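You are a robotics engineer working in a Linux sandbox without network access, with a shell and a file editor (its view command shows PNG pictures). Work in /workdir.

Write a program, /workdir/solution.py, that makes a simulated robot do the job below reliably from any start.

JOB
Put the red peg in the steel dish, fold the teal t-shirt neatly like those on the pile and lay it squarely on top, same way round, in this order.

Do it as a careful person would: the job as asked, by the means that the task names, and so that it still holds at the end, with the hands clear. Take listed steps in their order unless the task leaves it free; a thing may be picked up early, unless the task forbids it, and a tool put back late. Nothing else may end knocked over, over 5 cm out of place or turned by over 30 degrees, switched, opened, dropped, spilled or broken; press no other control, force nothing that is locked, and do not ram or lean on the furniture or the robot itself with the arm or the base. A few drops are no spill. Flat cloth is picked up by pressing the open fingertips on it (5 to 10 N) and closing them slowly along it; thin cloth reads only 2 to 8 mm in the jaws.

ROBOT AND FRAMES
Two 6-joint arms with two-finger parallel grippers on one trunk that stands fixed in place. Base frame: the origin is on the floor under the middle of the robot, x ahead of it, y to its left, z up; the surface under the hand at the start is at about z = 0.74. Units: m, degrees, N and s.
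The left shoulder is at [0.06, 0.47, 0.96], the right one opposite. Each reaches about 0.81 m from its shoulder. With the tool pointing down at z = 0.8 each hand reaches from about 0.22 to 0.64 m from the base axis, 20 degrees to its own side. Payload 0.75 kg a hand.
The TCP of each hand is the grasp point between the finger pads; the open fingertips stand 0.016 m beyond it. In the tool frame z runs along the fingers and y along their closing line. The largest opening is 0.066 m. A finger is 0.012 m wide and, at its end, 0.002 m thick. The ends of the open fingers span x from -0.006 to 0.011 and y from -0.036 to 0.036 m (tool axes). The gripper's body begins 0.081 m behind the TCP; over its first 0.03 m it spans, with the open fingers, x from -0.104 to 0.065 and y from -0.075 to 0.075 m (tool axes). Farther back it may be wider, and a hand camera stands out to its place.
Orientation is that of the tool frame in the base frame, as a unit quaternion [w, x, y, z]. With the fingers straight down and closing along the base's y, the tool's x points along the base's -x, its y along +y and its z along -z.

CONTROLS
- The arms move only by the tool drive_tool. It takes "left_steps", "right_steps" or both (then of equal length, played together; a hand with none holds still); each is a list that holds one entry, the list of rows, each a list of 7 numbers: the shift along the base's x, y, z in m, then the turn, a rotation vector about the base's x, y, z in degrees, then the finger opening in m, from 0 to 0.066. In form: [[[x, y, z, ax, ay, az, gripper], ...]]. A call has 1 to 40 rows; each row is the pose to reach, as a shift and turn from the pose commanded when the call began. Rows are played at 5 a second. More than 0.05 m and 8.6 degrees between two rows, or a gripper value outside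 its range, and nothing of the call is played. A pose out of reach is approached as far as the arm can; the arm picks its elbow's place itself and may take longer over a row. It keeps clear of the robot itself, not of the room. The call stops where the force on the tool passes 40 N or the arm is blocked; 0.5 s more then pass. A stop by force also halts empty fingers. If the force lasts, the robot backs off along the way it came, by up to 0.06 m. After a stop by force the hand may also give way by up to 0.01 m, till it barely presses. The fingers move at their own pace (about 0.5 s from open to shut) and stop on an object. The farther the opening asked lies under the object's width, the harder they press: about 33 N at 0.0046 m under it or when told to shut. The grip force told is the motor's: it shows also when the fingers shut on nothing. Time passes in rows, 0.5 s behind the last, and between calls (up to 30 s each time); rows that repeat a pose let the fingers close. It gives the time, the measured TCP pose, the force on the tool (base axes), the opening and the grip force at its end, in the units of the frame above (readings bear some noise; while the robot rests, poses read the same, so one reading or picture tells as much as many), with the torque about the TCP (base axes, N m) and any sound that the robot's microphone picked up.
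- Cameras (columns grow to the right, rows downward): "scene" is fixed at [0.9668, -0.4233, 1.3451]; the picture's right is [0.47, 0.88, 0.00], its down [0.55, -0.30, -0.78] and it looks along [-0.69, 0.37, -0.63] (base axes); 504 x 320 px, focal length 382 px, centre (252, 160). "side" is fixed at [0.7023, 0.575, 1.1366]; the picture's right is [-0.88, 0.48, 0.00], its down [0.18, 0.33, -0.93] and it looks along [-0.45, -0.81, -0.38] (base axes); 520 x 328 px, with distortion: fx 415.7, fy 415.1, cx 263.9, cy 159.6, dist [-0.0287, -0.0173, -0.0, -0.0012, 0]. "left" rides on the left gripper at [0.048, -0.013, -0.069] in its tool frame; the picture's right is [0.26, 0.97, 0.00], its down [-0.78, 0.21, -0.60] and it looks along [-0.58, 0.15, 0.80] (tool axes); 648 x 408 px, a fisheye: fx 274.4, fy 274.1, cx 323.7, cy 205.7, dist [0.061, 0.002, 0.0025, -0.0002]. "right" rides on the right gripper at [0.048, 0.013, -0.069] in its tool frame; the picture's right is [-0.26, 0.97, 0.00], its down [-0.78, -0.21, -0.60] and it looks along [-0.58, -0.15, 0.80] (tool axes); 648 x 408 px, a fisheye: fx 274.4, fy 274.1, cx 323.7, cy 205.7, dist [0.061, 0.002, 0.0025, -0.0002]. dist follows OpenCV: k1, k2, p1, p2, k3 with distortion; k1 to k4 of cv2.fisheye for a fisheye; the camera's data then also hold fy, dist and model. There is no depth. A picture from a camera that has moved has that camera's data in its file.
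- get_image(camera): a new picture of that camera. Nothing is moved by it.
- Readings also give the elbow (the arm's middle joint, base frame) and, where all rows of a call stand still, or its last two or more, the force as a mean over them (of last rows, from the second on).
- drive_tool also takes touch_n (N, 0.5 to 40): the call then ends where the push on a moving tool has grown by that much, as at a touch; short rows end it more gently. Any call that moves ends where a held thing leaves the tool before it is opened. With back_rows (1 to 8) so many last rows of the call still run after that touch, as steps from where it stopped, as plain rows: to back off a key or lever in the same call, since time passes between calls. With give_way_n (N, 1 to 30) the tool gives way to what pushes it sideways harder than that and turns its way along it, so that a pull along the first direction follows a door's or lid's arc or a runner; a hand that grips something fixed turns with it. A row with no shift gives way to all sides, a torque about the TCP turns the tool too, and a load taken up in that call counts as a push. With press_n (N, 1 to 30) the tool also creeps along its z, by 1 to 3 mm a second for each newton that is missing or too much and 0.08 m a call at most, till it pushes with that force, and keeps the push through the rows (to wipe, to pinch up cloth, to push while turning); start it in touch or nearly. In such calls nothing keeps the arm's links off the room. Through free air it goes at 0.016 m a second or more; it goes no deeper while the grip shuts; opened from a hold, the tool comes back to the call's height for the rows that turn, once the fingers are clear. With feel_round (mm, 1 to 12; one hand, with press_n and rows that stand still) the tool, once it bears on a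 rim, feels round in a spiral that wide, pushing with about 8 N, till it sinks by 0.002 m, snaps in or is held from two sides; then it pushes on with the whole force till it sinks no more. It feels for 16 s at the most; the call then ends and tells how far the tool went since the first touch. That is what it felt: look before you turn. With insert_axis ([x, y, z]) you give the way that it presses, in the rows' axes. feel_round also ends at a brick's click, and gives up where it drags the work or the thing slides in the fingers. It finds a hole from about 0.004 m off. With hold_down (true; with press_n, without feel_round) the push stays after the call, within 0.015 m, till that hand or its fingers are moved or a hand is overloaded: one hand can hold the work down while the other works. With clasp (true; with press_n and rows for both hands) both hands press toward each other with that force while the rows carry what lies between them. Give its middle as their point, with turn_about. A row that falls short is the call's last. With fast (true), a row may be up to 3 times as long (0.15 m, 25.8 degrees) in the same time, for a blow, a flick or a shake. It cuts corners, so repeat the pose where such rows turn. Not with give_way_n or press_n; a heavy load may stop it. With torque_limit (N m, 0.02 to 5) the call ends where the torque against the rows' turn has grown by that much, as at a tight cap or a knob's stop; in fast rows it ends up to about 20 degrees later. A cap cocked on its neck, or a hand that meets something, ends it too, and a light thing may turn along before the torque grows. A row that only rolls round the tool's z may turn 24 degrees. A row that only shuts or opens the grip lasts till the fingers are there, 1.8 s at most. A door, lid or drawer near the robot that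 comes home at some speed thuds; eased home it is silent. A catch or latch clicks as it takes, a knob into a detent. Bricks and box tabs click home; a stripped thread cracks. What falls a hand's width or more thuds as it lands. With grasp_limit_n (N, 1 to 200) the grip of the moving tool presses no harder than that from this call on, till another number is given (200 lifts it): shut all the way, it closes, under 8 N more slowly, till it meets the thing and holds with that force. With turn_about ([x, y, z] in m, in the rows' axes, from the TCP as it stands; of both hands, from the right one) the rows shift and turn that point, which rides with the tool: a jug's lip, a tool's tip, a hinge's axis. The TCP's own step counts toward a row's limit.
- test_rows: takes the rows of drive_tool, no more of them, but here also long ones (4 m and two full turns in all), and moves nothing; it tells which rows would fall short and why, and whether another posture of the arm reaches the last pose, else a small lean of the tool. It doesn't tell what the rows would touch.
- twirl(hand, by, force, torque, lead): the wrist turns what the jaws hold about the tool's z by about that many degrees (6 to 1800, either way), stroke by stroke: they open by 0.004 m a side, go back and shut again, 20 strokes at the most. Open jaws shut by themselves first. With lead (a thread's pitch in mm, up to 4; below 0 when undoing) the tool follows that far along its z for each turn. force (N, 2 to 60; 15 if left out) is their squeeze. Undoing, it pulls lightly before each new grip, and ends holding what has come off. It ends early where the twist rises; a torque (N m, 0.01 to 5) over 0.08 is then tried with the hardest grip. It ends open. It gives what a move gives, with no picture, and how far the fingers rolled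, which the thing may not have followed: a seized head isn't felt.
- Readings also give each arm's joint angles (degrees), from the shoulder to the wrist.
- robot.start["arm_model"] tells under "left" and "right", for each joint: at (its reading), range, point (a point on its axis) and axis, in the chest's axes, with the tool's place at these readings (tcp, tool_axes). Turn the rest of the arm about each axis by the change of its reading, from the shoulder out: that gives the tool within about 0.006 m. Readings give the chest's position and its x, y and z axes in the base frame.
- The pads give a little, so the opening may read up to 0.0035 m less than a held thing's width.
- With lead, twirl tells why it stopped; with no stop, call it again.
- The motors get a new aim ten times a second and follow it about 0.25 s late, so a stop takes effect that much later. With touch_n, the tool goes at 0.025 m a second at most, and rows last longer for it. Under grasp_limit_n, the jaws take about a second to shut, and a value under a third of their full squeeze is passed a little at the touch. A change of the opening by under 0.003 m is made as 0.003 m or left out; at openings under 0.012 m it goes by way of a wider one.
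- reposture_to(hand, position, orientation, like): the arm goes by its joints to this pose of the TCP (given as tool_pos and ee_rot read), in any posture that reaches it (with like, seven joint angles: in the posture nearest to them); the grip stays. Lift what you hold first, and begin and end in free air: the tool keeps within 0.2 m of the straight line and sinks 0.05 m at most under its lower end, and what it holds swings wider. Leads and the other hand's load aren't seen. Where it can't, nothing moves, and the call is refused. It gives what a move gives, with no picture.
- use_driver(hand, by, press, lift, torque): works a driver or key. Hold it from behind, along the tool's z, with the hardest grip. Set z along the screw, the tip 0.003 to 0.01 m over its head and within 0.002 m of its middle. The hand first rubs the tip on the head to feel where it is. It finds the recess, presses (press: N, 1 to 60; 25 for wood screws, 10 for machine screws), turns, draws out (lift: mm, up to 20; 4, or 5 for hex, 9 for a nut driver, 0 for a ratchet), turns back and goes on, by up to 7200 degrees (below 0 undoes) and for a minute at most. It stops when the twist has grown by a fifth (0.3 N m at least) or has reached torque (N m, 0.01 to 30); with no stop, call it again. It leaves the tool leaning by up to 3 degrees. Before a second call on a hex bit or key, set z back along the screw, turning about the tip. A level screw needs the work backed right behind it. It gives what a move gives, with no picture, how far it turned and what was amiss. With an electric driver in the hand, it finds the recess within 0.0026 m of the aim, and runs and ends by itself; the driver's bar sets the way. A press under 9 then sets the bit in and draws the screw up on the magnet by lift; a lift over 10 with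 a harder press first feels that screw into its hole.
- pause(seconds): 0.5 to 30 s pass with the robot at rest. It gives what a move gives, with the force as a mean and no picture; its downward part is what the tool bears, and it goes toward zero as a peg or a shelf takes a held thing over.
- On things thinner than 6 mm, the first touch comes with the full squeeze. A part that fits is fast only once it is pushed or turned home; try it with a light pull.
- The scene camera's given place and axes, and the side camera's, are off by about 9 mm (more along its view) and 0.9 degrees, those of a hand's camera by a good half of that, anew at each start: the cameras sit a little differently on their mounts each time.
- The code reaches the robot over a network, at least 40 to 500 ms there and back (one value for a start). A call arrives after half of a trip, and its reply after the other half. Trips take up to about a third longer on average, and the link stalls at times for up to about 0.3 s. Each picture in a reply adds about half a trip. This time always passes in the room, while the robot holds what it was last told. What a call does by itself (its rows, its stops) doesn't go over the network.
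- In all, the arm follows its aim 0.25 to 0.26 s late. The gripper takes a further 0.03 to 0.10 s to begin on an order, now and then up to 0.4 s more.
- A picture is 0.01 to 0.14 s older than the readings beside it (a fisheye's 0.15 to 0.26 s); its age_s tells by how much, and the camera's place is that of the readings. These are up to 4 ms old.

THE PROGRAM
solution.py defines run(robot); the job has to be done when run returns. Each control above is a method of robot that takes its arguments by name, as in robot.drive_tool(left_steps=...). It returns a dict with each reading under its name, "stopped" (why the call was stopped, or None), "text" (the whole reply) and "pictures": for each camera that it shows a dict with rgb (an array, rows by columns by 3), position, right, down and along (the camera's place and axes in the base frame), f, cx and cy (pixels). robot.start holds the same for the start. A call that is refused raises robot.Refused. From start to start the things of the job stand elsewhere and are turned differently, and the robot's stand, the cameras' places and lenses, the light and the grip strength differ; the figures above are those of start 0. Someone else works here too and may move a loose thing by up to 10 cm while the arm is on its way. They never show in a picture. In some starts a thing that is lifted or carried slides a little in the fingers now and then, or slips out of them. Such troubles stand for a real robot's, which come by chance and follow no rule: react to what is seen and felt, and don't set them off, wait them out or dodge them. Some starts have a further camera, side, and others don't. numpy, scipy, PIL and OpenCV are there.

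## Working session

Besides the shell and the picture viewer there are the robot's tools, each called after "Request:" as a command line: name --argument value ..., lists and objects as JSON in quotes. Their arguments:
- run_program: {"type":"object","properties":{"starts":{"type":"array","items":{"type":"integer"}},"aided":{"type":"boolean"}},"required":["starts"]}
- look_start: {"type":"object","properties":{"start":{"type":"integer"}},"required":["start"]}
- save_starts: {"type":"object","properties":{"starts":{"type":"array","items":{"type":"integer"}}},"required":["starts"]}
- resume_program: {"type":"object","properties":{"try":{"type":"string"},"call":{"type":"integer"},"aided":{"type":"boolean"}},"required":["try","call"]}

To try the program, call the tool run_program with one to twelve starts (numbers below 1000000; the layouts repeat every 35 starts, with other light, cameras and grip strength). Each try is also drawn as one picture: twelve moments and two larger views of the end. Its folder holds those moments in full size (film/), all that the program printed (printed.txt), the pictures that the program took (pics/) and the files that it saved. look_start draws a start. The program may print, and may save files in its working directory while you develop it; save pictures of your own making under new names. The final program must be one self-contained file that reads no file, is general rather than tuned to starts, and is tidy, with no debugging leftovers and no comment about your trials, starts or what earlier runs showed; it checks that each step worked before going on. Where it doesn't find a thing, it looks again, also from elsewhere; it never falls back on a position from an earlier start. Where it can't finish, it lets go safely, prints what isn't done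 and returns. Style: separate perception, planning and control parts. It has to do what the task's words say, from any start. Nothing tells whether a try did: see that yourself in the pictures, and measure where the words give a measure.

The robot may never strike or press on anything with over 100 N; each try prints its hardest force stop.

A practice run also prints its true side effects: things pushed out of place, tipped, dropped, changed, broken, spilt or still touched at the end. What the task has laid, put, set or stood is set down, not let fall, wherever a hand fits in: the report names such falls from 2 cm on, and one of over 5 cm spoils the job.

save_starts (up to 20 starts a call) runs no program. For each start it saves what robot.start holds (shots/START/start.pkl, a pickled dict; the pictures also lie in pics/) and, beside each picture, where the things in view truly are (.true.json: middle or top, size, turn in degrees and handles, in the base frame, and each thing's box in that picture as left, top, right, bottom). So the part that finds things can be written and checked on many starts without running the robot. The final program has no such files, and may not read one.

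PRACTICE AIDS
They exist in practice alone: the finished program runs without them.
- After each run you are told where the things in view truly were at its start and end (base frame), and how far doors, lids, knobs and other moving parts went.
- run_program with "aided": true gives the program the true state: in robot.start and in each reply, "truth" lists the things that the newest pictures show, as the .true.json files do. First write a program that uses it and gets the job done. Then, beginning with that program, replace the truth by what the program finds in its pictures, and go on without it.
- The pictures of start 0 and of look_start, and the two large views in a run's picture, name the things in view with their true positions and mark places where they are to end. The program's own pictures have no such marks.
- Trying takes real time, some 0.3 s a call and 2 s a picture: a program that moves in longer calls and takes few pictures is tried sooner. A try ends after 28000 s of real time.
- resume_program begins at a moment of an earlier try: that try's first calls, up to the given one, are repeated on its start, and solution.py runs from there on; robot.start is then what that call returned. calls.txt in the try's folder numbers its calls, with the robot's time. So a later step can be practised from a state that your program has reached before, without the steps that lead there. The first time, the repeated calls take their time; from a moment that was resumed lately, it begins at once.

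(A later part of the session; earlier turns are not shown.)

```bash
cd /workdir && cat dev/dbg.py dev/var.py tools/mk.sh tools/dry.py tools/stubs.py tools/result.py; ls runs | tail -30; cat runs/021_start8/log.txt | cut -c1-220 | head -220
```

```text
import pickle,time
LOG=open('log.txt','w')
def log(*a): print(*a,file=LOG,flush=True)
BODY=np.array([[x,y,z] for x,yy in((-0.104,0.04),(-0.03,0.075),(0.065,0.075)) for y in(-yy,yy) for z in(-0.081,-0.111)])
PICS=[]; TAG=['']
def tag(t): TAG[0]=t; log('==',t)
def truth(r,name):
    for t in r.get('truth',[]):
        if t['name']==name: return t
_cf=Arm.command_for
def cf(s,pose):
    c=_cf(s,pose); q=s.aim_joints; e=np.linalg.norm(s.chain.forward(q)[0]+s.eye.error(s.aim_jacobian)[:3]-pose.tcp)
    if not hasattr(s,'n'): s.n=0
    s.n+=(e>0.006 or abs(q[5])>168)
    if s.n>12: return c
    if e>0.006 or q[1]>67.5 or q[2]<12: log('  UNREACHABLE',s.hand,np.round(pose.tcp,3),round(e,3),q.round())
    if abs(q[4])<15: log('  WRIST',s.hand,np.round(pose.tcp,3),q.round())
    if abs(q[5])>168: log('  ROLL',s.hand,np.round(pose.tcp,3),q.round())
    B=pose.tcp+BODY@pose.axes.T
    if ((B[:,0]<0.162)&(B[:,2]<0.905)).any(): log('  PLATE',s.hand,np.round(pose.tcp,3))
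    if B[:,2].min()<0.755: log('  TABLE',s.hand,np.round(pose.tcp,3))
    return c
Arm.command_for=cf
JL=[]; ROWS={}; _rf=Arm.rows_for
def rf(s,poses):
    r=_rf(s,poses); ROWS[s.hand].append(r); return r
Arm.rows_for=rf
_mv=Rig.move; NCALL=[0]
def mv(s,paths,**kw):
    pre={h:tuple(s[h].reading) for h in paths}
    for h in paths: ROWS[h]=[]
    ok=_mv(s,paths,**kw); r=s.reply
    for h in paths:
        a=s[h]; log(f"t={r['clock']:.1f} {h} tip {np.round(a.tip,3)} err {np.round((a.pose.tcp-a.aim.tcp)*1000)} dR {np.round(turn_between(a.aim.axes,a.pose.axes),1)} F {a.force} w {r[h+'_width']}")
    for h in paths: JL.append((h,kw.get('press_n',0),ok,s[h].joints,s[h].aim_joints,s[h].lag.copy(),s[h].jacobian[2],pre[h],ROWS[h]))
    ex=[l for l in r['text'].split('\n') if l and not l.startswith(('clock','left_','right_','chest','left joints','right joints','stops so far'))and 'stops so far' not in l]
    if ex or not ok: log('  !!',ok,r['stopped'],ex)
    return ok
Rig.move=mv
_vw=Rig.view
def vw(s,hand,reply=None):
    v=_vw(s,hand,reply); PICS.append((TAG[0],hand,v if TAG[0]=='cal' else pack(v))); sh=truth(s.shown,'teal t-shirt')
    if sh and str(sh)!=getattr(s,'lastsh',''): s.lastsh=str(sh); log('  truth',{k:x for k,x in sh.items() if k not in('name','corners','box')})
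    return v
Rig.view=vw
def scene(rig):
    r=rig.robot.get_image(camera='scene')
    if 'pictures' in r: PICS.append((TAG[0],'scene',r['pictures']['scene']))
def pack(v):
    if isinstance(v,dict): return v
    p=v.pose; A=v.lens_axes@p.axes.T
    return dict(rgb=v.rgb,position=v.cast(np.zeros(3))[0],right=A[0],down=A[1],along=A[2],f=v.focal[0],fy=v.focal[1],cx=v.centre[0],cy=v.centre[1],dist=v.distortion,model='fisheye',clear=np.packbits(v.clear),
            raw=dict(reading=tuple(v.reading),jacobian=v.jacobian,lens=v.lens,lens_axes=v.lens_axes,values=v.eye.values,mount=v.eye.mount))
def dump():
    P=pickle.Pickler(open('pics.pkl','wb')); P.fast=True; P.dump([(t,h,pack(v)) for t,h,v in PICS]); del P; pickle.dump(JL,open('joints.pkl','wb'))
def show(g,q=None): log('  SHIRT',g.frame.origin.round(3),round(g.frame.angle,1),{k:np.round(v,3).tolist() for k,v in g.folds.items()},'q',q and round(q,2))
def which(robot):
    return min(STARTS,key=lambda k:np.abs(np.array(STARTS[k])-robot.start['left_tool_pos']).sum())
def run(robot):
    import traceback
    try: main(robot)
    except Exception:
        log(traceback.format_exc()); print('EXC',traceback.format_exc().split('\n')[-2])
    finally: dump()
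def report(j):
    f=lambda F:F and (F.origin.round(3).tolist(),round(F.angle))
    log('  THINGS peg',f(j.peg),'dish',f(j.dish),'pile',j.pile and (f(j.pile.shirt.middle),np.round([j.pile.shirt.width,j.pile.shirt.folded_length,j.pile.top],3)))
def main(robot):
    V.update(VAR.get(which(robot),{})); log(V); Job(robot).do()
VAR={0:dict(hw=0.07),1:dict(hw=0.07,pt=0.042),2:dict(hw=0.07,drag=0.03,dip=0.035),3:dict(hw=0.06),
4:dict(hw=0.06,pt=0.042),5:dict(hw=0.06,drag=0.03,dip=0.035),6:dict(hw=0.08),7:dict(hw=0.08,pt=0.042),
8:dict(hw=0.08,drag=0.03,dip=0.035,pt=0.042),9:dict(hw=0.07,sw=0.085,pb=0.052),10:dict(hw=0.07,pt=0.066),11:dict(hw=0.07,sw=0.085,hang=0,psag=0.6)}
#!/bin/bash
cd /workdir; cat src/[0-4]*.py dev/starts.py dev/dbg.py "$@" > solution.py
# offline check: perfect robot, perception stubbed out
import sys,os,pickle,numpy as np,importlib.util,json,glob
from scipy.spatial.transform import Rotation as Rot
class Fake:
    class Refused(Exception): pass
    def __init__(s,k,S):
        s.start=pickle.load(open(f'/workdir/shots/{k}/start.pkl','rb')); s.T={}; s.S=S
        for f in glob.glob(f'/workdir/shots/{k}/pics/*.true.json'):
            for t in json.load(open(f))['things']: s.T[t['name']]=t
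        s.r=dict(s.start); s.r['text']=''; s.r['stopped']=None; s.K={h:S.Chain(s.start,h) for h in S.HANDS}
    def drive_tool(s,left_steps=None,right_steps=None,**kw):
        r=dict(s.r); tr={}
        for h,st in(('left',left_steps),('right',right_steps)):
            q=r[h+'_ee_rot']; R=Rot.from_quat([*q[1:],q[0]]); p=np.array(r[h+'_tool_pos']); tr[h]=[(p,R)]*40
            if st:
                a=np.array(st[0]); n=len(a); assert n<=40
                assert np.linalg.norm(np.diff(np.vstack([np.zeros(3),a[:,:3]]),axis=0),axis=1).max()<=0.05
                tr[h]=[(p+x[:3],Rot.from_rotvec(x[3:6],degrees=True)*R) for x in a]
                j=np.array(r[h+'_joint angles'])[[0,1,3,4,5,6]]
                for p,R in tr[h][::3]+tr[h][-1:]: j=s.K[h].inverse(s.S.Pose(p,R.as_matrix(),0),j)[0]
                r[h+'_joint angles']=np.insert(j,2,0)
                r[h+'_tool_pos']=p.tolist(); q=R.as_quat(); r[h+'_ee_rot']=[q[3],*q[:3]]; r[h+'_width']=max(0.003,a[-1,6])
        B=np.array([[x,y,z] for x,yy in((-0.104,0.04),(-0.07,0.04),(-0.03,0.075),(0,0.075),(0.035,0.075),(0.065,0.035)) for y in(-yy,-yy/2,0,yy/2,yy) for z in(-0.081,-0.105,-0.13,-0.15)]+[[0,y,z] for y in(-.036,.036) for z in(0.016,-0.03)])
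        g=min(np.linalg.norm((tr['left'][i][0]+tr['left'][i][1].apply(B))[:,None]-(tr['right'][i][0]+tr['right'][i][1].apply(B)),axis=-1).min() for i in range(n))
        if g<0.035: s.S.log('  HANDS CLOSE',round(g,3))
        r['clock']+=n*0.2+0.6; s.r=r; return r
    def get_image(s,camera): return {'pictures':s.start['pictures'],'text':''}
    def pause(s,seconds): return s.r
for k in map(int,sys.argv[1].split(',')):
    os.chdir('/tmp'); sp=importlib.util.spec_from_file_location('S','/workdir/solution.py'); S=importlib.util.module_from_spec(sp); sp.loader.exec_module(S)
    f=Fake(k,S); sh=f.T['teal t-shirt']; oc=np.array(sh['own_corners'])[:,:2]; hem=(oc[0]+oc[1])/2
    S.Arm.LAG=np.zeros(6); S.dump=lambda:0; S.find_mount=lambda v:np.zeros(3); S.FAKE=f
    S.calibrate=lambda v,e:(S.Garment(S.Frame(hem,S.bearing(np.array(sh['neck'][:2])-hem)),1.0),1.0)
    S.align=lambda v,g,**k:(g,1.0); S.search=lambda v,g,*a,**k:(g,1.0)
    if os.path.exists('/workdir/tools/stubs.py'): exec(open('/workdir/tools/stubs.py').read())
    S.run(f); t=''; bad={}
    for l in open('/tmp/log.txt').read().split('\n'):
        if l.startswith('=='): t=l
        if l.startswith(('  UNR','  PLA','  TAB','  HAN','  WRI','  ROL')): bad.setdefault((t,*l.split()[:2]),[]).append(l)
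    print('start',k,'clock %.0f'%f.r['clock']); [print('  ',k[0],len(b),b[len(b)//2]) for k,b in bad.items()]
def _F(n,off=0): t=f.T[n]; return S.Frame(t['centre'],t['yaw']+off)
S.find_peg=lambda *a,**k:_F('red peg'); S.find_dish=lambda *a,**k:_F('steel dish')
S.find_pile=lambda *a,**k:S.Pile(S.Garment(_F('folded orange t-shirt',90).moved(-0.3375,0),1.0).folded(0.189,0.229),0.80)
S.align=lambda v,g,*a,**k:(g,1.0)
S.find_dish.score=1
_n=[0]
def _al(v,g,*a,**k): _n[0]+=1; return g,1.0+1e-4*_n[0]
S.align=_al
_fp=S.find_pile
S.find_pile=lambda v,s,known=None:known or _fp()
import sys,pickle,re; sys.path.insert(0,'tools')
from geo import *; from montage import montage
from strip import fuse
# result.py run starts cols scale tag [pilefile]: top view in the top plate's true frame (from END lines or viz/piles.txt)
run,starts,cols,scale,tag=sys.argv[1],sys.argv[2].split(','),int(sys.argv[3]),float(sys.argv[4]),sys.argv[5]
ims=[];labs=[]
for s in starts:
    A=pickle.load(open(f'runs/{run}_start{s}/pics.pkl','rb')); L=open(f'runs/{run}_start{s}/log.txt').read().split('\n')
    E={(d:=eval(l[6:]))['name']:d for l in L if l.startswith('  END')}
    if 'folded orange t-shirt' in E: o=E['folded orange t-shirt']; c=np.array(o['centre'][:2]); a=np.radians(o['yaw']+90)
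    else:
        m=[re.search(r'pile \(\(\[(.*?)\], (\S+)\)',l) for l in L if 'THINGS' in l][-1]; c=np.array(eval(m[1])); a=np.radians(float(m[2]))
    S,T=np.meshgrid(np.arange(.16,-.16,-.001),np.arange(.15,-.15,-.001),indexing='ij')
    P=np.stack([c[0]+S*np.cos(a)-T*np.sin(a),c[1]+S*np.sin(a)+T*np.cos(a),np.full_like(S,0.815)],-1)
    ps=[p for tg,k,p in A if tg==tag and k!='scene']
    if not ps: continue
    im=fuse(ps[-1:],P); im=np.clip(im*(150/np.percentile(im[80:240,80:220,1],60)),0,255).astype(np.uint8)
    for tt in(-0.0945,0.0945): im[46:275:3,int((.15-tt)*1000)]=(0,0,255)
    for ss in(-0.1145,0.1145): im[int((.16-ss)*1000),55:245:3]=(0,0,255)
    ims.append(im); labs.append(s+' '+re.sub(r"[{}' ]|0(?=\.)",'',L[0]))
cv2.imwrite('viz/m1.png',montage(ims,cols,scale,labs))
019_start4
019_start5
019_start6
019_start7
019_start8
019_start9
020_start0
020_start1
020_start10
020_start11
020_start2
020_start3
020_start4
020_start5
020_start6
020_start7
020_start8
020_start9
021_start0
021_start1
021_start10
021_start11
021_start2
021_start3
021_start4
021_start5
021_start6
021_start7
021_start8
021_start9
{'hw': 0.08, 'drag': 0.03, 'dip': 0.035, 'pt': 0.042}
== cal
  truth {'centre': [0.498, 0.147, 0.742], 'top_z': 0.748, 'own_corners': [[0.321, -0.077, 0.742], [0.23, 0.243, 0.742], [0.539, 0.421, 0.743], [0.677, -0.065, 0.743]], 'lies_open': 1.0, 'neck': [0.693, 0.202, 0.742]}
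t=2.2 left tip [0.319 0.2   1.005] err [-1.  0. -5.] dR [ 0.   0.3 -0.3] F [ 12.6 -13.9   5.2] w 0.066
t=2.2 right tip [ 0.301 -0.147  1.008] err [ 1.  4. -2.] dR [-0.1 -0.2 -0.3] F [ -9.2 -12.8  -5.6] w 0.066
t=4.5 left tip [0.502 0.221 0.945] err [2. 1. 4.] dR [ 0.1 -0.3 -0.6] F [-16.8   9.1  -2.6] w 0.066
t=4.5 right tip [ 0.482 -0.144  0.943] err [ 1. -4.  2.] dR [-0.7 -0.3  0.3] F [-14.  -10.8  -3. ] w 0.066
t=8.1 left tip [0.495 0.269 0.901] err [-4. -1. -0.] dR [-1.   2.7  0.1] F [-17.7   3.6  -1.8] w 0.066
t=8.1 right tip [ 0.441 -0.103  0.917] err [-8. -3. -5.] dR [-0.3  3.   0.3] F [-15.2 -10.5  -2.5] w 0.066
t=10.5 left tip [0.297 0.306 0.91 ] err [-3.  6. -1.] dR [1.3 0.5 0.1] F [ 8.6 -3.7 -3. ] w 0.066
t=10.5 right tip [ 0.311 -0.055  0.911] err [ 1. -5.  0.] dR [-1.7 -0.5  0.3] F [ 5.   6.1 -3.2] w 0.066
  SHIRT [0.279 0.088] 16.0 {} q 0.89
== side
t=15.6 right tip [ 0.331 -0.392  1.066] err [3. 4. 5.] dR [1.7 0.  0.1] F [-2.2  0.2 -9.5] w 0.066
t=18.6 right tip [ 0.385 -0.326  1.06 ] err [ 2.  4. -1.] dR [-0.5  0.7 -0.5] F [-9.1 -3.8 -3.8] w 0.066
  seams 3.92 0.54
  THINGS peg ([0.496, -0.209], 76) dish ([0.568, -0.349], 92) pile (([0.352, -0.417], -2), array([0.18 , 0.224, 0.803]))
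== peg
t=24.0 right tip [ 0.496 -0.209  0.861] err [-1. -1.  2.] dR [0.5 0.  0.9] F [-16.  -10.8   0.2] w 0.066
t=25.4 right tip [ 0.49  -0.208  0.784] err [-7. -4. -6.] dR [-0.3  0.8  0.1] F [5.1 2.6 5.5] w 0.066
t=26.8 right tip [ 0.489 -0.206  0.764] err [-7. -3. -4.] dR [-0.7  0.9  0.2] F [-13.3  -8.    4.3] w 0.0399
t=28.0 right tip [ 0.493 -0.203  0.743] err [-4. -1.  0.] dR [-0.1  0.3  0.4] F [-8.5 -5.3  6.3] w 0.0399
t=29.3 right tip [ 0.494 -0.204  0.743] err [-3. -1.  0.] dR [0.  0.3 0.4] F [-12.2  -7.1   5. ] w 0.0135
t=30.7 right tip [ 0.503 -0.199  0.847] err [6. 4. 4.] dR [ 0.4 -0.3  0.4] F [-2.4 -2.4 -7.6] w 0.0135
== dish
t=33.7 right tip [ 0.492 -0.217  0.888] err [1. 2. 7.] dR [-1.1 -0.4 -1.1] F [-20.4 -11.1  -2.9] w 0.0135
  dish score 0.055661823600530624
  THINGS peg ([0.496, -0.209], 76) dish ([0.568, -0.349], 92) pile (([0.352, -0.417], -2), array([0.18 , 0.224, 0.803]))
t=37.5 right tip [ 0.564 -0.352  0.813] err [-3. -2. -6.] dR [-2.4  1.9  0.1] F [-19.6  -3.8   2.5] w 0.0135
t=39.4 right tip [ 0.565 -0.352  0.748] err [-3. -2. -1.] dR [-1.1  0.8 -0.4] F [6.3 1.2 6.5] w 0.0135
t=41.0 right tip [ 0.565 -0.352  0.747] err [-3. -3. -2.] dR [-0.8  0.7 -0.4] F [1.6 0.6 6.8] w 0.0276
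t=42.2 right tip [ 0.57  -0.35   0.819] err [ 3. -1. -0.] dR [-0.6  0.8 -0.3] F [-3.9 -0.3 -8.5] w 0.0276
t=44.0 right tip [ 0.57  -0.335  0.941] err [3. 4. 0.] dR [0.7 0.  0.3] F [-3.  -0.9 -9. ] w 0.0657
  THINGS peg ([0.562, -0.35], -89) dish ([0.563, -0.34], 88) pile (([0.352, -0.417], -2), array([0.18 , 0.224, 0.803]))
== slide1
t=48.2 left tip [0.599 0.242 0.85 ] err [-0.  0.  3.] dR [ 0.8 -0.1  0.1] F [-26.7  12.1  -1.8] w 0.0
t=48.2 right tip [0.355 0.034 0.848] err [-1. -3.  1.] dR [-0.2  1.   0.6] F [-14.1 -22.7  -1.5] w 0.0
t=49.4 left tip [0.594 0.245 0.757] err [-5.  3. -2.] dR [ 0.8 -0.   0.1] F [ 6.7 -2.9  5.2] w 0.0
t=49.4 right tip [0.353 0.031 0.757] err [-3. -6. -2.] dR [-0.3  0.3  0.5] F [4.2 4.8 3. ] w 0.0
t=50.4 left tip [0.596 0.244 0.748] err [-3.  2.  1.] dR [0.2 0.5 0.2] F [-20.7   8.2  11.9] w 0.0
t=50.4 right tip [0.353 0.032 0.745] err [-3. -5. -2.] dR [-0.5  0.3  0.5] F [-10.2 -18.9   7.7] w 0.0
t=54.6 left tip [0.454 0.253 0.746] err [17. -6.  1.] dR [ 0.2 -3.5  0.3] F [15.6 -4.  12.2] w 0.0
t=54.6 right tip [ 0.539 -0.051  0.745] err [ 6. 14. -3.] dR [1.5 0.8 1.5] F [ 9.9 11.3  6.8] w 0.0
t=55.5 left tip [0.441 0.254 0.8  ] err [ 4. -6. -6.] dR [ 2.1 -0.2 -0.1] F [-2.3  2.3 -9.6] w 0.0
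t=55.5 right tip [ 0.52  -0.072  0.809] err [-12.  -6.   1.] dR [-0.5  2.8  1.2] F [15.2 13.9 -6.3] w 0.0
== rot
t=58.9 left tip [0.475 0.241 1.042] err [ 4. -4.  1.] dR [-1.5  1.4  0.1] F [-26.   11.1 -12.6] w 0.066
t=58.9 right tip [ 0.392 -0.122  1.047] err [1. 4. 7.] dR [-1.1 -0.6 -0.7] F [-11.  -10.1 -11.2] w 0.066
  truth {'centre': [0.482, 0.119, 0.742], 'top_z': 0.747, 'own_corners': [[0.588, -0.146, 0.742], [0.267, -0.064, 0.742], [0.266, 0.29, 0.742], [0.752, 0.169, 0.742]], 'lies_open': 1.0, 'neck': [0.53, 0.315, 0.742]}
  SHIRT [ 0.427 -0.102] 75.7 {} q 1.0
== near hover
t=63.0 left tip [0.279 0.25  0.783] err [-2.  7. -2.] dR [ 0.4  1.8 -0.7] F [ 3.6 -1.9  7.1] w 0.066
t=63.0 right tip [ 0.281 -0.046  0.777] err [-1. -6. -8.] dR [-0.9 -0.4  0.6] F [2.2 4.4 5.6] w 0.066
  local left [ 2. -3.]
  local right [4. 3.]
t=64.5 left tip [0.281 0.245 0.758] err [-2.  3. -2.] dR [0.1 0.8 0.4] F [-1.5  3.8  6.4] w 0.051
t=64.5 right tip [ 0.289 -0.037  0.759] err [ 2. -0. -1.] dR [ 0.6 -0.4  0.1] F [ -8.9 -13.7   4.5] w 0.051
t=65.3 left tip [0.281 0.243 0.757] err [-2.  2. -1.] dR [ 0.2  0.3 -0. ] F [-2.4  4.8  6.3] w 0.051
t=65.3 right tip [ 0.288 -0.036  0.758] err [2. 0. 0.] dR [ 0.5 -0.4  0.1] F [ -8.1 -13.5   5. ] w 0.051
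t=66.3 left tip [0.281 0.244 0.746] err [-2.  2.  0.] dR [ 0.3  0.4 -0. ] F [-2.   4.2  6.9] w 0.051
t=66.3 right tip [ 0.288 -0.037  0.746] err [ 2. -0.  0.] dR [-0.3  0.1  0.1] F [ -6.8 -15.6   4.8] w 0.051
< truncated lines 237-240 >
... 'own_corners': [[0.58, -0.151, 0.742], [0.291, -0.06, 0.743], [0.279, 0.259, 0.744], [0.748, 0.164, 0.742]], 'lies_open': 1.0, 'neck': [0.527, 0.311, 0.742]}
t=71.4 left tip [0.408 0.214 0.822] err [ 1. -5. -1.] dR [-1.   0.7  0.4] F [-15.1   9.2   0.7] w 0.003
t=71.4 right tip [ 0.342 -0.049  0.776] err [-5.  2. -3.] dR [-0.3  1.6 -0.8] F [-13.8 -16.5   2.5] w 0.0045
t=73.2 left tip [0.503 0.2   0.761] err [-2. -2.  2.] dR [0.1 0.  0.1] F [ 5.1 -4.8  4.7] w 0.003
t=73.2 right tip [ 0.382 -0.059  0.759] err [-1. -0.  1.] dR [ 0.   0.4 -0.3] F [-16.6 -18.5   2.6] w 0.0045
t=75.5 left tip [0.535 0.197 0.819] err [ 1.  3. -0.] dR [0.6 0.1 0.5] F [-30.2  15.6  -0.8] w 0.0141
t=75.5 right tip [ 0.413 -0.068  0.81 ] err [  1.  -2. -10.] dR [-1.  -0.5 -0.1] F [-2.9 -3.5 -8.7] w 0.0144
== near
t=78.9 left tip [0.478 0.244 1.041] err [ 9. -0.  0.] dR [2.9 0.3 0.1] F [ -6.9   4.1 -11.5] w 0.066
t=78.9 right tip [ 0.383 -0.099  1.048] err [5. 3. 7.] dR [-2.4 -1.4  0.4] F [-10.  -10.6 -12.1] w 0.066
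  truth {'centre': [0.509, 0.108, 0.744], 'top_z': 0.762, 'own_corners': [[0.58, -0.151, 0.742], [0.4, -0.093, 0.762], [0.563, 0.216, 0.758], [0.748, 0.164, 0.742]], 'lies_open': 0.78, 'neck': [0.525, 0.311, 0.742]}
  SHIRT [ 0.415 -0.104] 74.9 {'left': [0.074, 0.09]} q 0.96
== slide2
t=81.9 left tip [0.541 0.267 0.844] err [-4.  2. -2.] dR [ 0.9  0.6 -1.1] F [ 1.6 -1.   5.6] w 0.0
t=81.9 right tip [ 0.45  -0.067  0.839] err [-2. -5. -9.] dR [-1.4  0.6  1. ] F [1.  1.5 4.5] w 0.0
t=83.1 left tip [0.541 0.267 0.758] err [-5.  2. -1.] dR [ 0.4  0.3 -0.9] F [ 5.6 -2.2  4.8] w 0.0
t=83.1 right tip [ 0.45  -0.067  0.759] err [-2. -4. -0.] dR [-0.6  0.1  0.6] F [4.2 4.3 4.4] w 0.0
t=84.0 left tip [0.543 0.266 0.748] err [-3.  1.  1.] dR [ 0.1 -0.  -0.7] F [-9.1  3.1  9.4] w 0.0
t=84.0 right tip [ 0.45  -0.066  0.745] err [-2. -4. -3.] dR [-0.5  0.4  0.3] F [-16.3 -15.2   6.6] w 0.0
t=87.2 left tip [0.358 0.277 0.745] err [15. -9. -1.] dR [-2.2 -3.9  0.6] F [16.2 -6.8 16.6] w 0.0
t=87.2 right tip [ 0.351 -0.059  0.745] err [14. 10. -1.] dR [ 3.1 -1.9  0.1] F [13.4 12.1 12.8] w 0.0
t=88.2 left tip [0.345 0.285 0.801] err [ 3. -2. -6.] dR [ 0.2 -1.   0.5] F [ -1.2   2.7 -10.4] w 0.0
t=88.2 right tip [ 0.339 -0.064  0.803] err [ 3.  5. -4.] dR [0.6 0.2 0.6] F [-2.2 -3.4 -7.5] w 0.0
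== slid
t=90.8 left tip [0.291 0.226 1.044] err [ 1. -5.  3.] dR [-0.6 -0.2  0.4] F [ -3.1   3.7 -10.2] w 0.066
t=90.8 right tip [ 0.292 -0.078  1.042] err [2. 7. 1.] dR [-0.5 -0.1 -1. ] F [-1.7 -2.2 -8.7] w 0.066
  truth {'centre': [0.358, 0.12, 0.744], 'top_z': 0.761, 'own_corners': [[0.488, -0.114, 0.742], [0.302, -0.102, 0.761], [0.387, 0.236, 0.757], [0.575, 0.232, 0.742]], 'lies_open': 0.76, 'neck': [0.328, 0.32, 0.748]}
  SHIRT [ 0.318 -0.11 ] 89.4 {'left': [0.077, 0.082]} q 0.96
== far hover
t=94.6 left tip [0.544 0.188 0.794] err [-3.  1. -2.] dR [-0.7  2.2 -0.2] F [-21.7   9.6   1.6] w 0.066
t=94.6 right tip [ 0.473 -0.087  0.797] err [-1. -1.  1.] dR [ 1.   1.8 -0.1] F [-14.5 -11.6   2.4] w 0.066
  local left [ 5. -0.]
  local right [6. 3.]
t=96.2 left tip [0.55  0.189 0.768] err [-2.  1. -3.] dR [-0.1  1.  -0.1] F [ 5.7 -2.3  4.7] w 0.051
t=96.2 right tip [ 0.476 -0.089  0.767] err [-4. -5. -4.] dR [-0.3  1.4 -0.1] F [3.9 4.6 5.4] w 0.051
t=97.0 left tip [0.552 0.189 0.76 ] err [-0.  2. -1.] dR [-0.1  0.4  0.2] F [ 5.9 -2.5  5.3] w 0.051
t=97.0 right tip [ 0.479 -0.088  0.76 ] err [-1. -4. -1.] dR [ 0.   0.8 -0.3] F [-0.5  0.2  4.7] w 0.051
t=97.9 left tip [0.553 0.19  0.75 ] err [-0.  3.  0.] dR [-0.1  0.3  0.2] F [ 7.  -1.6  5.1] w 0.051
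t=97.9 right tip [ 0.479 -0.087  0.747] err [-2. -3. -2.] dR [-0.2  0.4 -0.3] F [-4.4 -3.8  4.8] w 0.051
t=101.1 left tip [0.532 0.185 0.748] err [ 14. -13.  -1.] dR [-1.7 -3.4  0.5] F [20.8 -6.9 11.5] w 0.003
t=101.1 right tip [ 0.46  -0.08   0.745] err [13. 13. -4.] dR [ 2.4 -2.5 -1.4] F [16.7  9.2 11.1] w 0.0027
== far pinch
  truth {'centre': [0.364, 0.117, 0.745], 'top_z': 0.762, 'own_corners': [[0.46, -0.105, 0.745], [0.314, -0.104, 0.759], [0.393, 0.231, 0.757], [0.563, 0.202, 0.749]], 'lies_open': 0.74, 'neck': [0.336, 0.316, 0.742]}
t=103.1 left tip [0.431 0.195 0.819] err [ 3. -1. -5.] dR [ 0.9 -0.2 -0.3] F [ 16.1 -10.2  -4.4] w 0.003
t=103.1 right tip [ 0.42  -0.083  0.777] err [ 2. -0. -3.] dR [-0.9 -0.7  0.6] F [14.1 14.7 -6. ] w 0.0027
t=104.9 left tip [0.327 0.204 0.761] err [-1.  2.  3.] dR [-0.1 -0.5 -0.5] F [ 3.4 -2.9  6.7] w 0.003
t=104.9 right tip [ 0.381 -0.081  0.759] err [-0. -0.  1.] dR [ 0.1 -0.1  0.5] F [3.5 3.9 4.3] w 0.0027
t=107.1 left tip [0.301 0.201 0.822] err [ 2. -2.  3.] dR [-0.4 -0.3 -0.3] F [-2.1  2.9 -8.9] w 0.0141
t=107.1 right tip [ 0.352 -0.075  0.821] err [1. 5. 2.] dR [0.4 0.2 0. ] F [-1.  -3.6 -6.9] w 0.0138
== far
t=110.9 left tip [0.296 0.228 1.043] err [ 4. -4.  2.] dR [1.2 0.4 0.4] F [ -0.9   0.  -10. ] w 0.0657
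t=110.9 right tip [ 0.292 -0.08   1.043] err [3. 5. 2.] dR [-2.1  0.  -0.4] F [-1.9 -2.2 -9. ] w 0.066
  truth {'centre': [0.333, 0.118, 0.747], 'top_z': 0.762, 'own_corners': [[0.342, -0.106, 0.754], [0.312, -0.105, 0.759], [0.378, 0.232, 0.757], [0.286, 0.239, 0.762]], 'lies_open': 0.51, 'neck': [0.336, 0.316, 0.742]}
  SHIRT [ 0.33  -0.111] 89.2 {'left': [0.081, 0.089], 'right': [-0.083, -0.097]} q 0.83
== slide3
t=114.7 left tip [0.332 0.309 0.842] err [-3.  4. -5.] dR [ 1.5 -0.1 -0.8] F [ 2.2 -4.1  7.4] w 0.0
t=114.7 right tip [ 0.333 -0.076  0.843] err [ 1. -5. -4.] dR [-0.7  0.4  0.7] F [2.  4.8 5.2] w 0.0
t=115.9 left tip [0.333 0.308 0.759] err [-2.  4. -0.] dR [ 0.4  0.3 -0.5] F [ 4.6 -2.1  6.2] w 0.0
t=115.9 right tip [ 0.33  -0.077  0.759] err [-1. -6. -0.] dR [-0.3 -0.  -0. ] F [2.6 4.8 3.7] w 0.0
t=116.9 left tip [0.333 0.306 0.747] err [-2.  2. -0.] dR [ 0.3 -0.1 -0.2] F [ 2.8 -0.7  6.9] w 0.0
t=116.9 right tip [ 0.328 -0.077  0.746] err [-3. -6. -1.] dR [-0.5  0.4 -0.1] F [ -9.4 -13.2   8.4] w 0.0
t=120.2 left tip [0.613 0.245 0.749] err [ 2. -3. -0.] dR [-0.7 -0.  -0.3] F [19.  -9.2  2.3] w 0.0
t=120.2 right tip [ 0.398 -0.066  0.745] err [-0.  5. -2.] dR [ 0.3 -1.  -0.4] F [-13.7 -14.3   9.3] w 0.0
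t=121.3 left tip [0.603 0.25  0.818] err [-8.  1. 10.] dR [-0.1  1.5 -0.1] F [-3.6  1.6 -8.7] w 0.0
t=121.3 right tip [ 0.398 -0.07   0.808] err [1. 1. 1.] dR [-0.3 -0.5 -0.8] F [-3.2 -1.9 -7.6] w 0.0
== strip
t=124.7 left tip [0.474 0.24  1.051] err [ 4. -5. 11.] dR [-0.7 -1.5  1. ] F [-27.3  15.3 -14.6] w 0.066
t=124.7 right tip [ 0.361 -0.064  1.054] err [ 2.  6. 14.] dR [-0.7 -1.1  0.2] F [-11.6 -14.  -13. ] w 0.066
  truth {'centre': [0.502, 0.094, 0.747], 'top_z': 0.762, 'own_corners': [[0.396, -0.101, 0.754], [0.372, -0.085, 0.759], [0.6, 0.165, 0.757], [0.525, 0.221, 0.761]], 'lies_open': 0.51, 'neck': [0.614, 0.253, 0.742]}
  SHIRT [ 0.375 -0.098] 56.1 {'left': [0.08, 0.096], 'right': [-0.083, -0.086]} q 0.81
t=131.0 left tip [ 0.339 -0.042  0.91 ] err [-2. -3. -1.] dR [ 1.2  1.9 -0.5] F [-10.2  24.4  -3.4] w 0.066
t=131.0 right tip [ 0.53  -0.2    0.906] err [-2.  4. -5.] dR [-0.1  0.6  0.3] F [-30.8 -12.1  -4.8] w 0.066
== half hover
t=132.8 left tip [ 0.325 -0.055  0.803] err [2. 3. 3.] dR [ 0.6 -0.3  0.2] F [-2.6  8.3  4. ] w 0.066
t=132.8 right tip [ 0.424 -0.13   0.793] err [-5. -0. -7.] dR [-1.   0.4 -0.3] F [18.3 11.4 -4.9] w 0.066
  local left [10. -2.]
  local right [11.  9.]
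t=133.9 left tip [ 0.334 -0.057  0.775] err [2. 3. 0.] dR [ 0.9 -0.3 -0. ] F [-8.8 23.9  4.9] w 0.0381
t=133.9 right tip [ 0.436 -0.121  0.778] err [-3. -0.  3.] dR [-0.4  0.   0.5] F [-15.3 -11.1   2.2] w 0.0381
t=134.7 left tip [ 0.334 -0.06   0.765] err [2. 0. 2.] dR [ 0.1 -0.1  0.2] F [-0.2 -2.3  5.8] w 0.0381
t=134.7 right tip [ 0.442 -0.117  0.765] err [2. 4. 2.] dR [ 0.7 -1.   0.2] F [-5.9 -4.   4.7] w 0.0381
t=135.6 left tip [ 0.334 -0.06   0.752] err [2. 0. 1.] dR [-0.2  0.1  0.4] F [ 2.5 -6.3  5.1] w 0.0381
t=135.6 right tip [ 0.442 -0.118  0.755] err [2. 3. 3.] dR [ 1.  -0.7 -0.2] F [3.9 2.9 3.7] w 0.0381
t=138.8 left tip [ 0.339 -0.045  0.75 ] err [  8. -14.  -1.] dR [-2.6 -1.3 -1.2] F [  3.7 -23.   11.2] w 0.0036
t=138.8 right tip [ 0.447 -0.11   0.748] err [-2.  1. -2.] dR [ 0.2 -0.  -0.4] F [-17.  -12.3  12.8] w 0.0045
== half pinch
  truth {'centre': [0.501, 0.087, 0.747], 'top_z': 0.768, 'own_corners': [[0.402, -0.112, 0.766], [0.373, -0.079, 0.768], [0.599, 0.158, 0.757], [0.523, 0.211, 0.761]], 'lies_open': 0.49, 'neck': [0.611, 0.249, 0.742]}
t=142.8 left tip [ 0.278 -0.123  0.994] err [ 1. -3. -8.] dR [1.8 0.6 0.4] F [  8.9 -31.5   7.1] w 0.0033
t=142.8 right tip [ 0.405 -0.196  0.998] err [ 4. -3. -4.] dR [-0.8  0.5 -0.3] F [17.5 12.   5.3] w 0.0042
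== half lifted
  truth {'centre': [0.393, -0.096, 0.819], 'top_z': 1.017, 'own_corners': [[0.38, -0.162, 1.017], [0.327, -0.12, 0.998], [0.471, -0.06, 0.757], [0.392, -0.01, 0.761]], 'lies_open': 0.31, 'neck': [0.478, 0.031, 0.742]}
  truth {'centre': [0.394, -0.096, 0.819], 'top_z': 1.017, 'own_corners': [[0.379, -0.162, 1.017], [0.327, -0.121, 0.998], [0.471, -0.06, 0.757], [0.392, -0.01, 0.761]], 'lies_open': 0.31, 'neck': [0.478, 0.031, 0.742]}
  SHIRT [ 0.248 -0.341] 57.5 {'left': [0.079, 0.095], 'right': [-0.083, -0.086]} q 1.0
  dragged [-0.272 -0.03 ] guess 0.26 far [0.479 0.033]
t=147.4 left tip [0.38  0.023 0.774] err [-7.  4.  4.] dR [-1.1  0.6 -0.1] F [ 2.5 -4.8  5.8] w 0.0033
t=147.4 right tip [ 0.499 -0.056  0.769] err [-9.  1.  0.] dR [0.2 0.6 0.2] F [8.1 7.1 2.7] w 0.0042
t=149.7 left tip [0.401 0.044 0.833] err [-2. -0.  2.] dR [-0.6  0.8  0. ] F [-2.6  2.  -9.7] w 0.0165
t=149.7 right tip [ 0.525 -0.036  0.834] err [ 2. -4.  2.] dR [-0.6 -0.4 -0. ] F [-10.6  -9.   -5.1] w 0.0162
t=151.9 left tip [0.383 0.217 0.992] err [ 3. -3.  2.] dR [ 0.2 -0.8  0.3] F [-2.1  0.4 -9.7] w 0.066
t=151.9 right tip [ 0.423 -0.15   0.987] err [ 3.  1. -2.] dR [-0.9 -0.3  0.2] F [14.  11.5  0.7] w 0.066
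== half
t=156.1 left tip [0.411 0.16  1.04 ] err [ 2. -3. -1.] dR [ 2.   2.2 -0. ] F [-25.3  20.6 -13.8] w 0.066
t=156.1 right tip [ 0.35  -0.113  1.045] err [2. 5. 5.] dR [ 1.   0.  -0.5] F [ 3.   1.7 -5.9] w 0.066
  truth {'centre': [0.423, -0.053, 0.753], 'top_z': 0.783, 'own_corners': [[0.505, 0.043, 0.742], [0.406, 0.073, 0.746], [0.471, -0.063, 0.752], [0.392, -0.011, 0.754]], 'lies_open': 0.27, 'neck': [0.477, 0.031, 0.742]}
  SHIRT [ 0.277 -0.345] 62.5 {'left': [0.104, 0.091], 'right': [-0.073, -0.085], 'waist': [0.232, 0.238]} q 0.74
== slide4
t=159.0 left tip [0.455 0.031 0.852] err [-5.  3. -1.] dR [ 1.   0.7 -0. ] F [1.9 1.  5.8] w 0.0
t=159.0 right tip [ 0.394 -0.107  0.847] err [-1. -6. -5.] dR [-0.5 -0.6  0.5] F [2.2 2.9 5.9] w 0.0
t=160.1 left tip [0.455 0.03  0.765] err [-5.  2.  0.] dR [1.  0.4 0. ] F [ 5.2 -3.7  5.3] w 0.0
t=160.1 right tip [ 0.391 -0.104  0.764] err [-4. -3. -0.] dR [ 0.4  0.4 -0. ] F [3.1 3.7 4.9] w 0.0
t=161.1 left tip [0.455 0.028 0.752] err [-4. -0. -1.] dR [ 0.2  0.1 -0.1] F [ 3.1 -2.6  5.6] w 0.0
t=161.1 right tip [ 0.39  -0.105  0.75 ] err [-4. -4. -2.] dR [ 0.1  0.7 -0.1] F [-9.8 -9.3  7. ] w 0.0
t=164.3 left tip [0.362 0.094 0.747] err [ 16. -19.  -5.] dR [-1.6 -3.7  0.4] F [ 13.1 -10.6  13.8] w 0.0
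t=164.3 right tip [ 0.398 -0.04   0.748] err [ 5.  6. -5.] dR [ 1.3  0.9 -0.5] F [-12.1 -14.4   9.1] w 0.0
t=165.3 left tip [0.346 0.109 0.803] err [ 0. -4. -9.] dR [ 1.8 -0.9 -0.7] F [-3.3  2.5 -8.9] w 0.0
t=165.3 right tip [ 0.399 -0.042  0.815] err [6. 4. 2.] dR [0.4 0.6 0.3] F [-0.7 -0.6 -7.5] w 0.0
== turned
t=167.4 left tip [0.369 0.075 0.992] err [ 5. -1.  2.] dR [-0.1  0.8  0.3] F [-20.9  25.1 -11.3] w 0.066
t=167.4 right tip [ 0.368 -0.169  0.992] err [ 4. -0.  2.] dR [-0.3 -0.3 -0.2] F [-1.8 -0.4 -8.5] w 0.066
  truth {'centre': [0.387, 0.021, 0.752], 'top_z': 0.782, 'own_corners': [[0.392, 0.149, 0.742], [0.293, 0.108, 0.744], [0.432, 0.044, 0.753], [0.336, 0.034, 0.755]], 'lies_open': 0.27, 'neck': [0.373, 0.121, 0.742]}
  SHIRT [ 0.455 -0.303] 101.0 {'left': [0.1, 0.091], 'right': [-0.077, -0.093], 'waist': [0.228, 0.246]} q 0.61
  middle [0.384 0.034]
== slide4
t=170.3 left tip [0.425 0.115 0.851] err [-5.  0. -2.] dR [-0.7  1.6  0.6] F [ 4.4 -4.   6.4] w 0.0
t=170.3 right tip [ 0.338 -0.051  0.849] err [-1. -3. -3.] dR [-0.8 -0.9  0.1] F [2.9 2.7 5.1] w 0.0
t=171.5 left tip [0.426 0.118 0.764] err [-4.  4. -0.] dR [-0.3  0.5  0.8] F [ 5.2 -3.   5.4] w 0.0
t=171.5 right tip [ 0.334 -0.05   0.763] err [-5. -3. -1.] dR [-0.5 -0.1  0.3] F [3.3 3.2 5.6] w 0.0
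t=172.5 left tip [0.425 0.119 0.751] err [-5.  4. -1.] dR [0.  0.9 0.4] F [-13.5  12.1   9. ] w 0.0
t=172.5 right tip [ 0.333 -0.048  0.753] err [-5. -1.  0.] dR [0.1 0.2 0.2] F [-5.2 -6.3  9.7] w 0.0
t=175.7 left tip [0.301 0.176 0.748] err [ 15. -20.  -4.] dR [-2.1 -4.3  0.2] F [14.3 -7.9 18. ] w 0.0
t=175.7 right tip [0.359 0.007 0.751] err [ 5.  5. -1.] dR [ 1.1  1.7 -0.8] F [-10.9 -17.3   8.7] w 0.0
t=176.7 left tip [0.282 0.192 0.808] err [-3. -6. -4.] dR [ 1.1 -1.  -0.9] F [ -2.2   2.3 -10.4] w 0.0
t=176.7 right tip [0.362 0.005 0.816] err [8. 3. 4.] dR [ 0.1  1.6 -0. ] F [-3.3 -2.3 -7.1] w 0.0
== turned
t=178.9 left tip [0.318 0.145 0.99 ] err [ 5.  1. -1.] dR [0.8 0.2 0.3] F [-12.5  15.7  -7.5] w 0.066
t=178.9 right tip [ 0.316 -0.099  0.99 ] err [ 3.  1. -1.] dR [-0.3 -0.7 -0.2] F [-0.9 -1.6 -9.3] w 0.066
  truth {'centre': [0.337, 0.093, 0.752], 'top_z': 0.781, 'own_corners': [[0.244, 0.182, 0.742], [0.21, 0.079, 0.743], [0.349, 0.143, 0.753], [0.294, 0.064, 0.755]], 'lies_open': 0.28, 'neck': [0.253, 0.149, 0.742]}
  SHIRT [ 0.629 -0.063] 151.6 {'left': [0.107, 0.083], 'right': [-0.093, -0.09], 'waist': [0.235, 0.242]} q 0.78
  middle [0.324 0.099]
t=181.8 left tip [0.339 0.231 0.988] err [ 1.  1. -3.] dR [-0.1  1.4  0.1] F [ 14.3 -14.5   3.4] w 0.066
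== pile
t=184.3 right tip [ 0.364 -0.419  1.064] err [-2. -2.  4.] dR [ 0.9 -0.2  0.6] F [-1.9  0.3 -8.1] w 0.066
  pile found True
  THINGS peg ([0.562, -0.35], -89) dish ([0.563, -0.34], 88) pile (([0.351, -0.417], -3), array([0.18 , 0.224, 0.803]))
t=187.9 right tip [ 0.339 -0.522  0.855] err [-5.  5. -5.] dR [ 1.6  2.  -0.2] F [ 3.1 -0.7  5.4] w 0.066
t=189.1 right tip [ 0.342 -0.526  0.773] err [-3.  1. -2.] dR [0.5 0.7 0. ] F [ 5.4 -1.5  5.3] w 0.066
t=190.3 right tip [ 0.342 -0.527  0.749] err [-3. -0. -1.] dR [ 0.   0.8 -0.3] F [ 0.1 -1.2  5.5] w 0.066
t=191.7 right tip [ 0.344 -0.472  0.753] err [ 2. -1.  3.] dR [-0.3 -0.3  0.1] F [10.  -4.9 -7.9] w 0.066
t=193.0 right tip [ 0.338 -0.411  0.751] err [ 1. -1.  1.] dR [-0.6 -0.1 -0.5] F [11.1 -3.4 -9.5] w 0.066
t=194.4 right tip [ 0.332 -0.351  0.751] err [-1. -3.  1.] dR [-0.2  0.5 -0.6] F [ 6.1 -2.6 -6.5] w 0.066
t=195.8 right tip [ 0.335 -0.286  0.752] err [7. 0. 2.] dR [-0.1 -0.8 -0.5] F [-8.9 -5.   5.6] w 0.066
t=196.9 right tip [ 0.325 -0.241  0.748] err [ 1. -1. -2.] dR [-0.2  0.2 -0. ] F [-7.8 -6.2  6.5] w 0.066
t=198.5 right tip [ 0.321 -0.25   0.874] err [-2. -1.  4.] dR [-0.2 -0.3  1.2] F [-3.   0.2 -9.2] w 0.066
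== pile near
t=201.8 right tip [ 0.346 -0.136  1.058] err [ 2.  5. -2.] dR [-1.2  1.   0.8] F [-14.9 -16.3 -11.3] w 0.066
  pile found True
```

```bash
cd /workdir && python3 tools/result.py 021 0,1,2,3,4,5,6,7,8,9,10,11 4 1.25 "on pile"; cat tools/crop.py tools/hand.py tools/stages.py | head -80; python3 - <<'E'
import pickle,glob,numpy as np
for f in sorted(glob.glob('shots/*/start.pkl'),key=lambda s:int(s.split('/')[1])):
    s=pickle.load(open(f,'rb')); p=s['pictures']['scene']; print(f.split('/')[1],np.round(p['position'],2),np.round(p['along'],2),round(p['f']),p['rgb'].shape[:2],'side' in s['pictures'],p.get('model'))
E
```

```text
import sys,pickle,glob; sys.path.insert(0,'tools')
from geo import *; from montage import montage
# crop.py run starts cols size x,y,z,r  tag:cam[:index] ...   virtual pinhole view aimed at a point ('P' = pile)
from views import things
def aimed(p,c,r,size):
    if 'model' not in p and 'dist' not in p: p=dict(p,dist=[0]*5,model='pinhole',fy=p['f'])
    o=np.array(p['position']); a=np.array(c)-o; d=np.linalg.norm(a); a/=d
    rt=np.cross(a,[0,0,1]) if abs(a[2])<0.9 else np.cross(a,[1,0,0]); rt/=np.linalg.norm(rt); dn=np.cross(a,rt)
    u=np.linspace(-r,r,size); P=np.array(c)+u[None,:,None]*rt+u[:,None,None]*dn
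    uv=project(p,P).astype(np.float32)
    return cv2.remap(p['rgb'],uv[...,0],uv[...,1],cv2.INTER_CUBIC)[:,:,::-1].copy()
if __name__=='__main__':
    run,starts,cols,size=sys.argv[1],sys.argv[2].split(','),int(sys.argv[3]),int(sys.argv[4]); ims=[];labs=[]
    for s in starts:
        A=pickle.load(open(f'runs/{run}_start{s}/pics.pkl','rb')); pile=things(s.split('_')[0])['folded orange t-shirt']['centre']
        for spec in sys.argv[5:]:
            t,cam,i,box=spec.split(':'); b=box.split(',')
            if b[0]=='P': c=np.array(pile)+[0,0,float(b[1])]; r=float(b[2])
            else: c=list(map(float,b[:3])); r=float(b[3])
            L=[p for tag,k,p in A if tag==t and k==cam]
            ims.append(aimed(L[int(i)],c,r,size) if len(L)>max(int(i),-int(i)-1) else np.zeros((size,size,3),np.uint8)); labs.append(f'{s} {t}')
    cv2.imwrite('viz/m1.png',montage(ims,cols,1.0,labs))
import sys,pickle; sys.path.insert(0,'tools')
from geo import *; from montage import montage
# hand.py run starts cols size tag:cam:i:r ... : view of the hand camera, level, aimed at a point just under the fingertips
run,starts,cols,size=sys.argv[1],sys.argv[2].split(','),int(sys.argv[3]),int(sys.argv[4]); ims=[];labs=[]
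for s in starts:
    A=pickle.load(open(f'runs/{run}_start{s}/pics.pkl','rb'))
    for spec in sys.argv[5:]:
        t,cam,i,r=spec.split(':'); L=[p for tag,k,p in A if tag==t and k==cam]
        if not L: ims.append(np.zeros((size,size,3),np.uint8)); labs.append(''); continue
        im=L[int(i)]['rgb'][:,:,::-1]; r=int(r); cx=324+(8 if cam=='left' else -8); y0=max(0,min(408-2*r,235-r))
        ims.append(cv2.resize(im[y0:y0+2*r,cx-r:cx+r],(size,size),interpolation=cv2.INTER_CUBIC)); labs.append(f'{s} {t} {cam[0]}')
cv2.imwrite('viz/m1.png',montage(ims,cols,1.0,labs))
import sys,re,numpy as np
np.set_printoptions(linewidth=200,suppress=True)
def parse(run,s):
    ev=[]; tag=''; tips={}
    for l in open(f'runs/{run}_start{s}/log.txt').read().split('\n'):
        if l.startswith('== '): tag=l[3:]
        m=re.match(r't=\S+ (\w+) tip \[(.*?)\]',l)
        if m: tips[m[1]]=np.array(m[2].split(),float)
        if l.startswith('  truth'): ev.append((tag,eval(l[8:]),dict(tips)))
    return ev
if __name__=='__main__':
  for s in sys.argv[2].split(','):
    ev=parse(sys.argv[1],s); out=[]
    for tag in ('bundle pinch','hanging','over'):
        e=[x for x in ev if x[0]==tag]
        if not e: continue
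        _,t,tp=e[-1]; c=(tp['left']+tp['right'])/2; d=tp['left']-tp['right']; u=d[:2]/np.linalg.norm(d[:2])
        f=lambda p:int(round(1000*(np.array(p)[:2]-c[:2])@u)); oc=t['own_corners']
        out.append(f"{tag[:7]} neck {f(t['neck']):3d} hem {f(oc[0]):3d} {f(oc[1]):4d} slv {f(oc[2]):3d} {f(oc[3]):3d}"+(f" dz {d[2]*1000:3.0f} sep {np.linalg.norm(d)*1000:3.0f}"+(f" drop n{(c[2]-t['neck'][2])*1000:.0f} h{(c[2]-oc[0][2])*1000:.0f},{(c[2]-oc[1][2])*1000:.0f} top {(t['top_z']-c[2])*1000:.0f} nx {(t['neck'][0]-c[0])*1000:.0f} hx {(oc[0][0]-c[0])*1000:.0f},{(oc[1][0]-c[0])*1000:.0f}" if tag=='over' else '')))
    print(s.rjust(2),' | '.join(out))
0 [ 0.97 -0.42  1.35] [-0.69  0.37 -0.63] 382 (320, 504) True None
1 [ 0.59 -0.57  1.56] [-0.28  0.5  -0.82] 308 (320, 504) True None
2 [-0.02 -0.75  1.3 ] [ 0.46  0.73 -0.5 ] 440 (320, 504) True None
3 [ 0.77 -0.41  1.56] [-0.44  0.37 -0.82] 330 (320, 504) True None
4 [-0.2  -0.46  1.46] [ 0.62  0.43 -0.66] 440 (320, 504) True None
5 [0.28 0.61 1.3 ] [ 0.01 -0.83 -0.56] 370 (320, 504) True None
6 [ 0.89 -0.45  1.42] [-0.58  0.41 -0.7 ] 366 (320, 504) True None
7 [ 0.9  -0.66  1.77] [-0.47  0.46 -0.75] 440 (320, 504) True None
8 [0.77 0.36 1.45] [-0.46 -0.51 -0.72] 403 (320, 504) True None
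9 [ 0.91 -0.23  1.43] [-0.67  0.2  -0.72] 394 (320, 504) True None
10 [0.56 0.54 1.34] [-0.33 -0.71 -0.62] 378 (320, 504) True None
11 [0.73 0.38 1.45] [-0.44 -0.55 -0.71] 428 (320, 504) True None
12 [ 0.36 -0.83  1.32] [-0.    0.83 -0.56] 354 (320, 504) True None
13 [ 0.8  -0.45  1.51] [-0.47  0.4  -0.79] 350 (320, 504) True None
14 [ 0.71 -0.62  1.43] [-0.44  0.58 -0.69] 325 (320, 504) True None
15 [0.68 0.48 1.39] [-0.39 -0.63 -0.67] 397 (320, 504) True None
16 [ 0.83 -0.41  1.51] [-0.52  0.36 -0.78] 336 (320, 504) True None
17 [0.59 0.53 1.31] [-0.37 -0.75 -0.55] 432 (320, 504) True None
18 [ 0.58 -0.68  1.45] [-0.28  0.64 -0.72] 321 (320, 504) True None
19 [0.7  0.33 1.49] [-0.4  -0.49 -0.78] 408 (320, 504) True None
20 [ 0.75 -0.64  1.44] [-0.41  0.59 -0.69] 331 (320, 504) True None
21 [ 0.83 -0.64  1.31] [-0.53  0.62 -0.58] 348 (320, 504) True None
22 [0.74 0.33 1.48] [-0.44 -0.45 -0.78] 394 (320, 504) True None
23 [0.25 0.64 1.31] [ 0.07 -0.84 -0.54] 397 (320, 504) True None
24 [ 0.44 -1.08  1.57] [-0.08  0.8  -0.6 ] 440 (320, 504) True None
25 [0.77 0.38 1.41] [-0.48 -0.53 -0.7 ] 440 (320, 504) True None
26 [ 0.8  -0.63  1.36] [-0.49  0.6  -0.63] 336 (320, 504) True None
27 [0.67 0.29 1.55] [-0.37 -0.45 -0.81] 396 (320, 504) True None
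28 [ 0.74 -0.46  1.54] [-0.41  0.42 -0.81] 316 (320, 504) True None
29 [ 0.47 -0.83  1.3 ] [-0.13  0.82 -0.55] 344 (320, 504) True None
30 [ 0.54 -0.6   1.49] [-0.23  0.6  -0.77] 316 (320, 504) True None
31 [ 1.   -0.34  1.4 ] [-0.71  0.27 -0.65] 379 (320, 504) True None
32 [0.38 0.54 1.34] [-0.05 -0.81 -0.59] 378 (320, 504) True None
33 [0.72 0.37 1.47] [-0.41 -0.53 -0.75] 398 (320, 504) True None
34 [0.51 0.35 1.56] [-0.22 -0.52 -0.82] 392 (320, 504) True None
```

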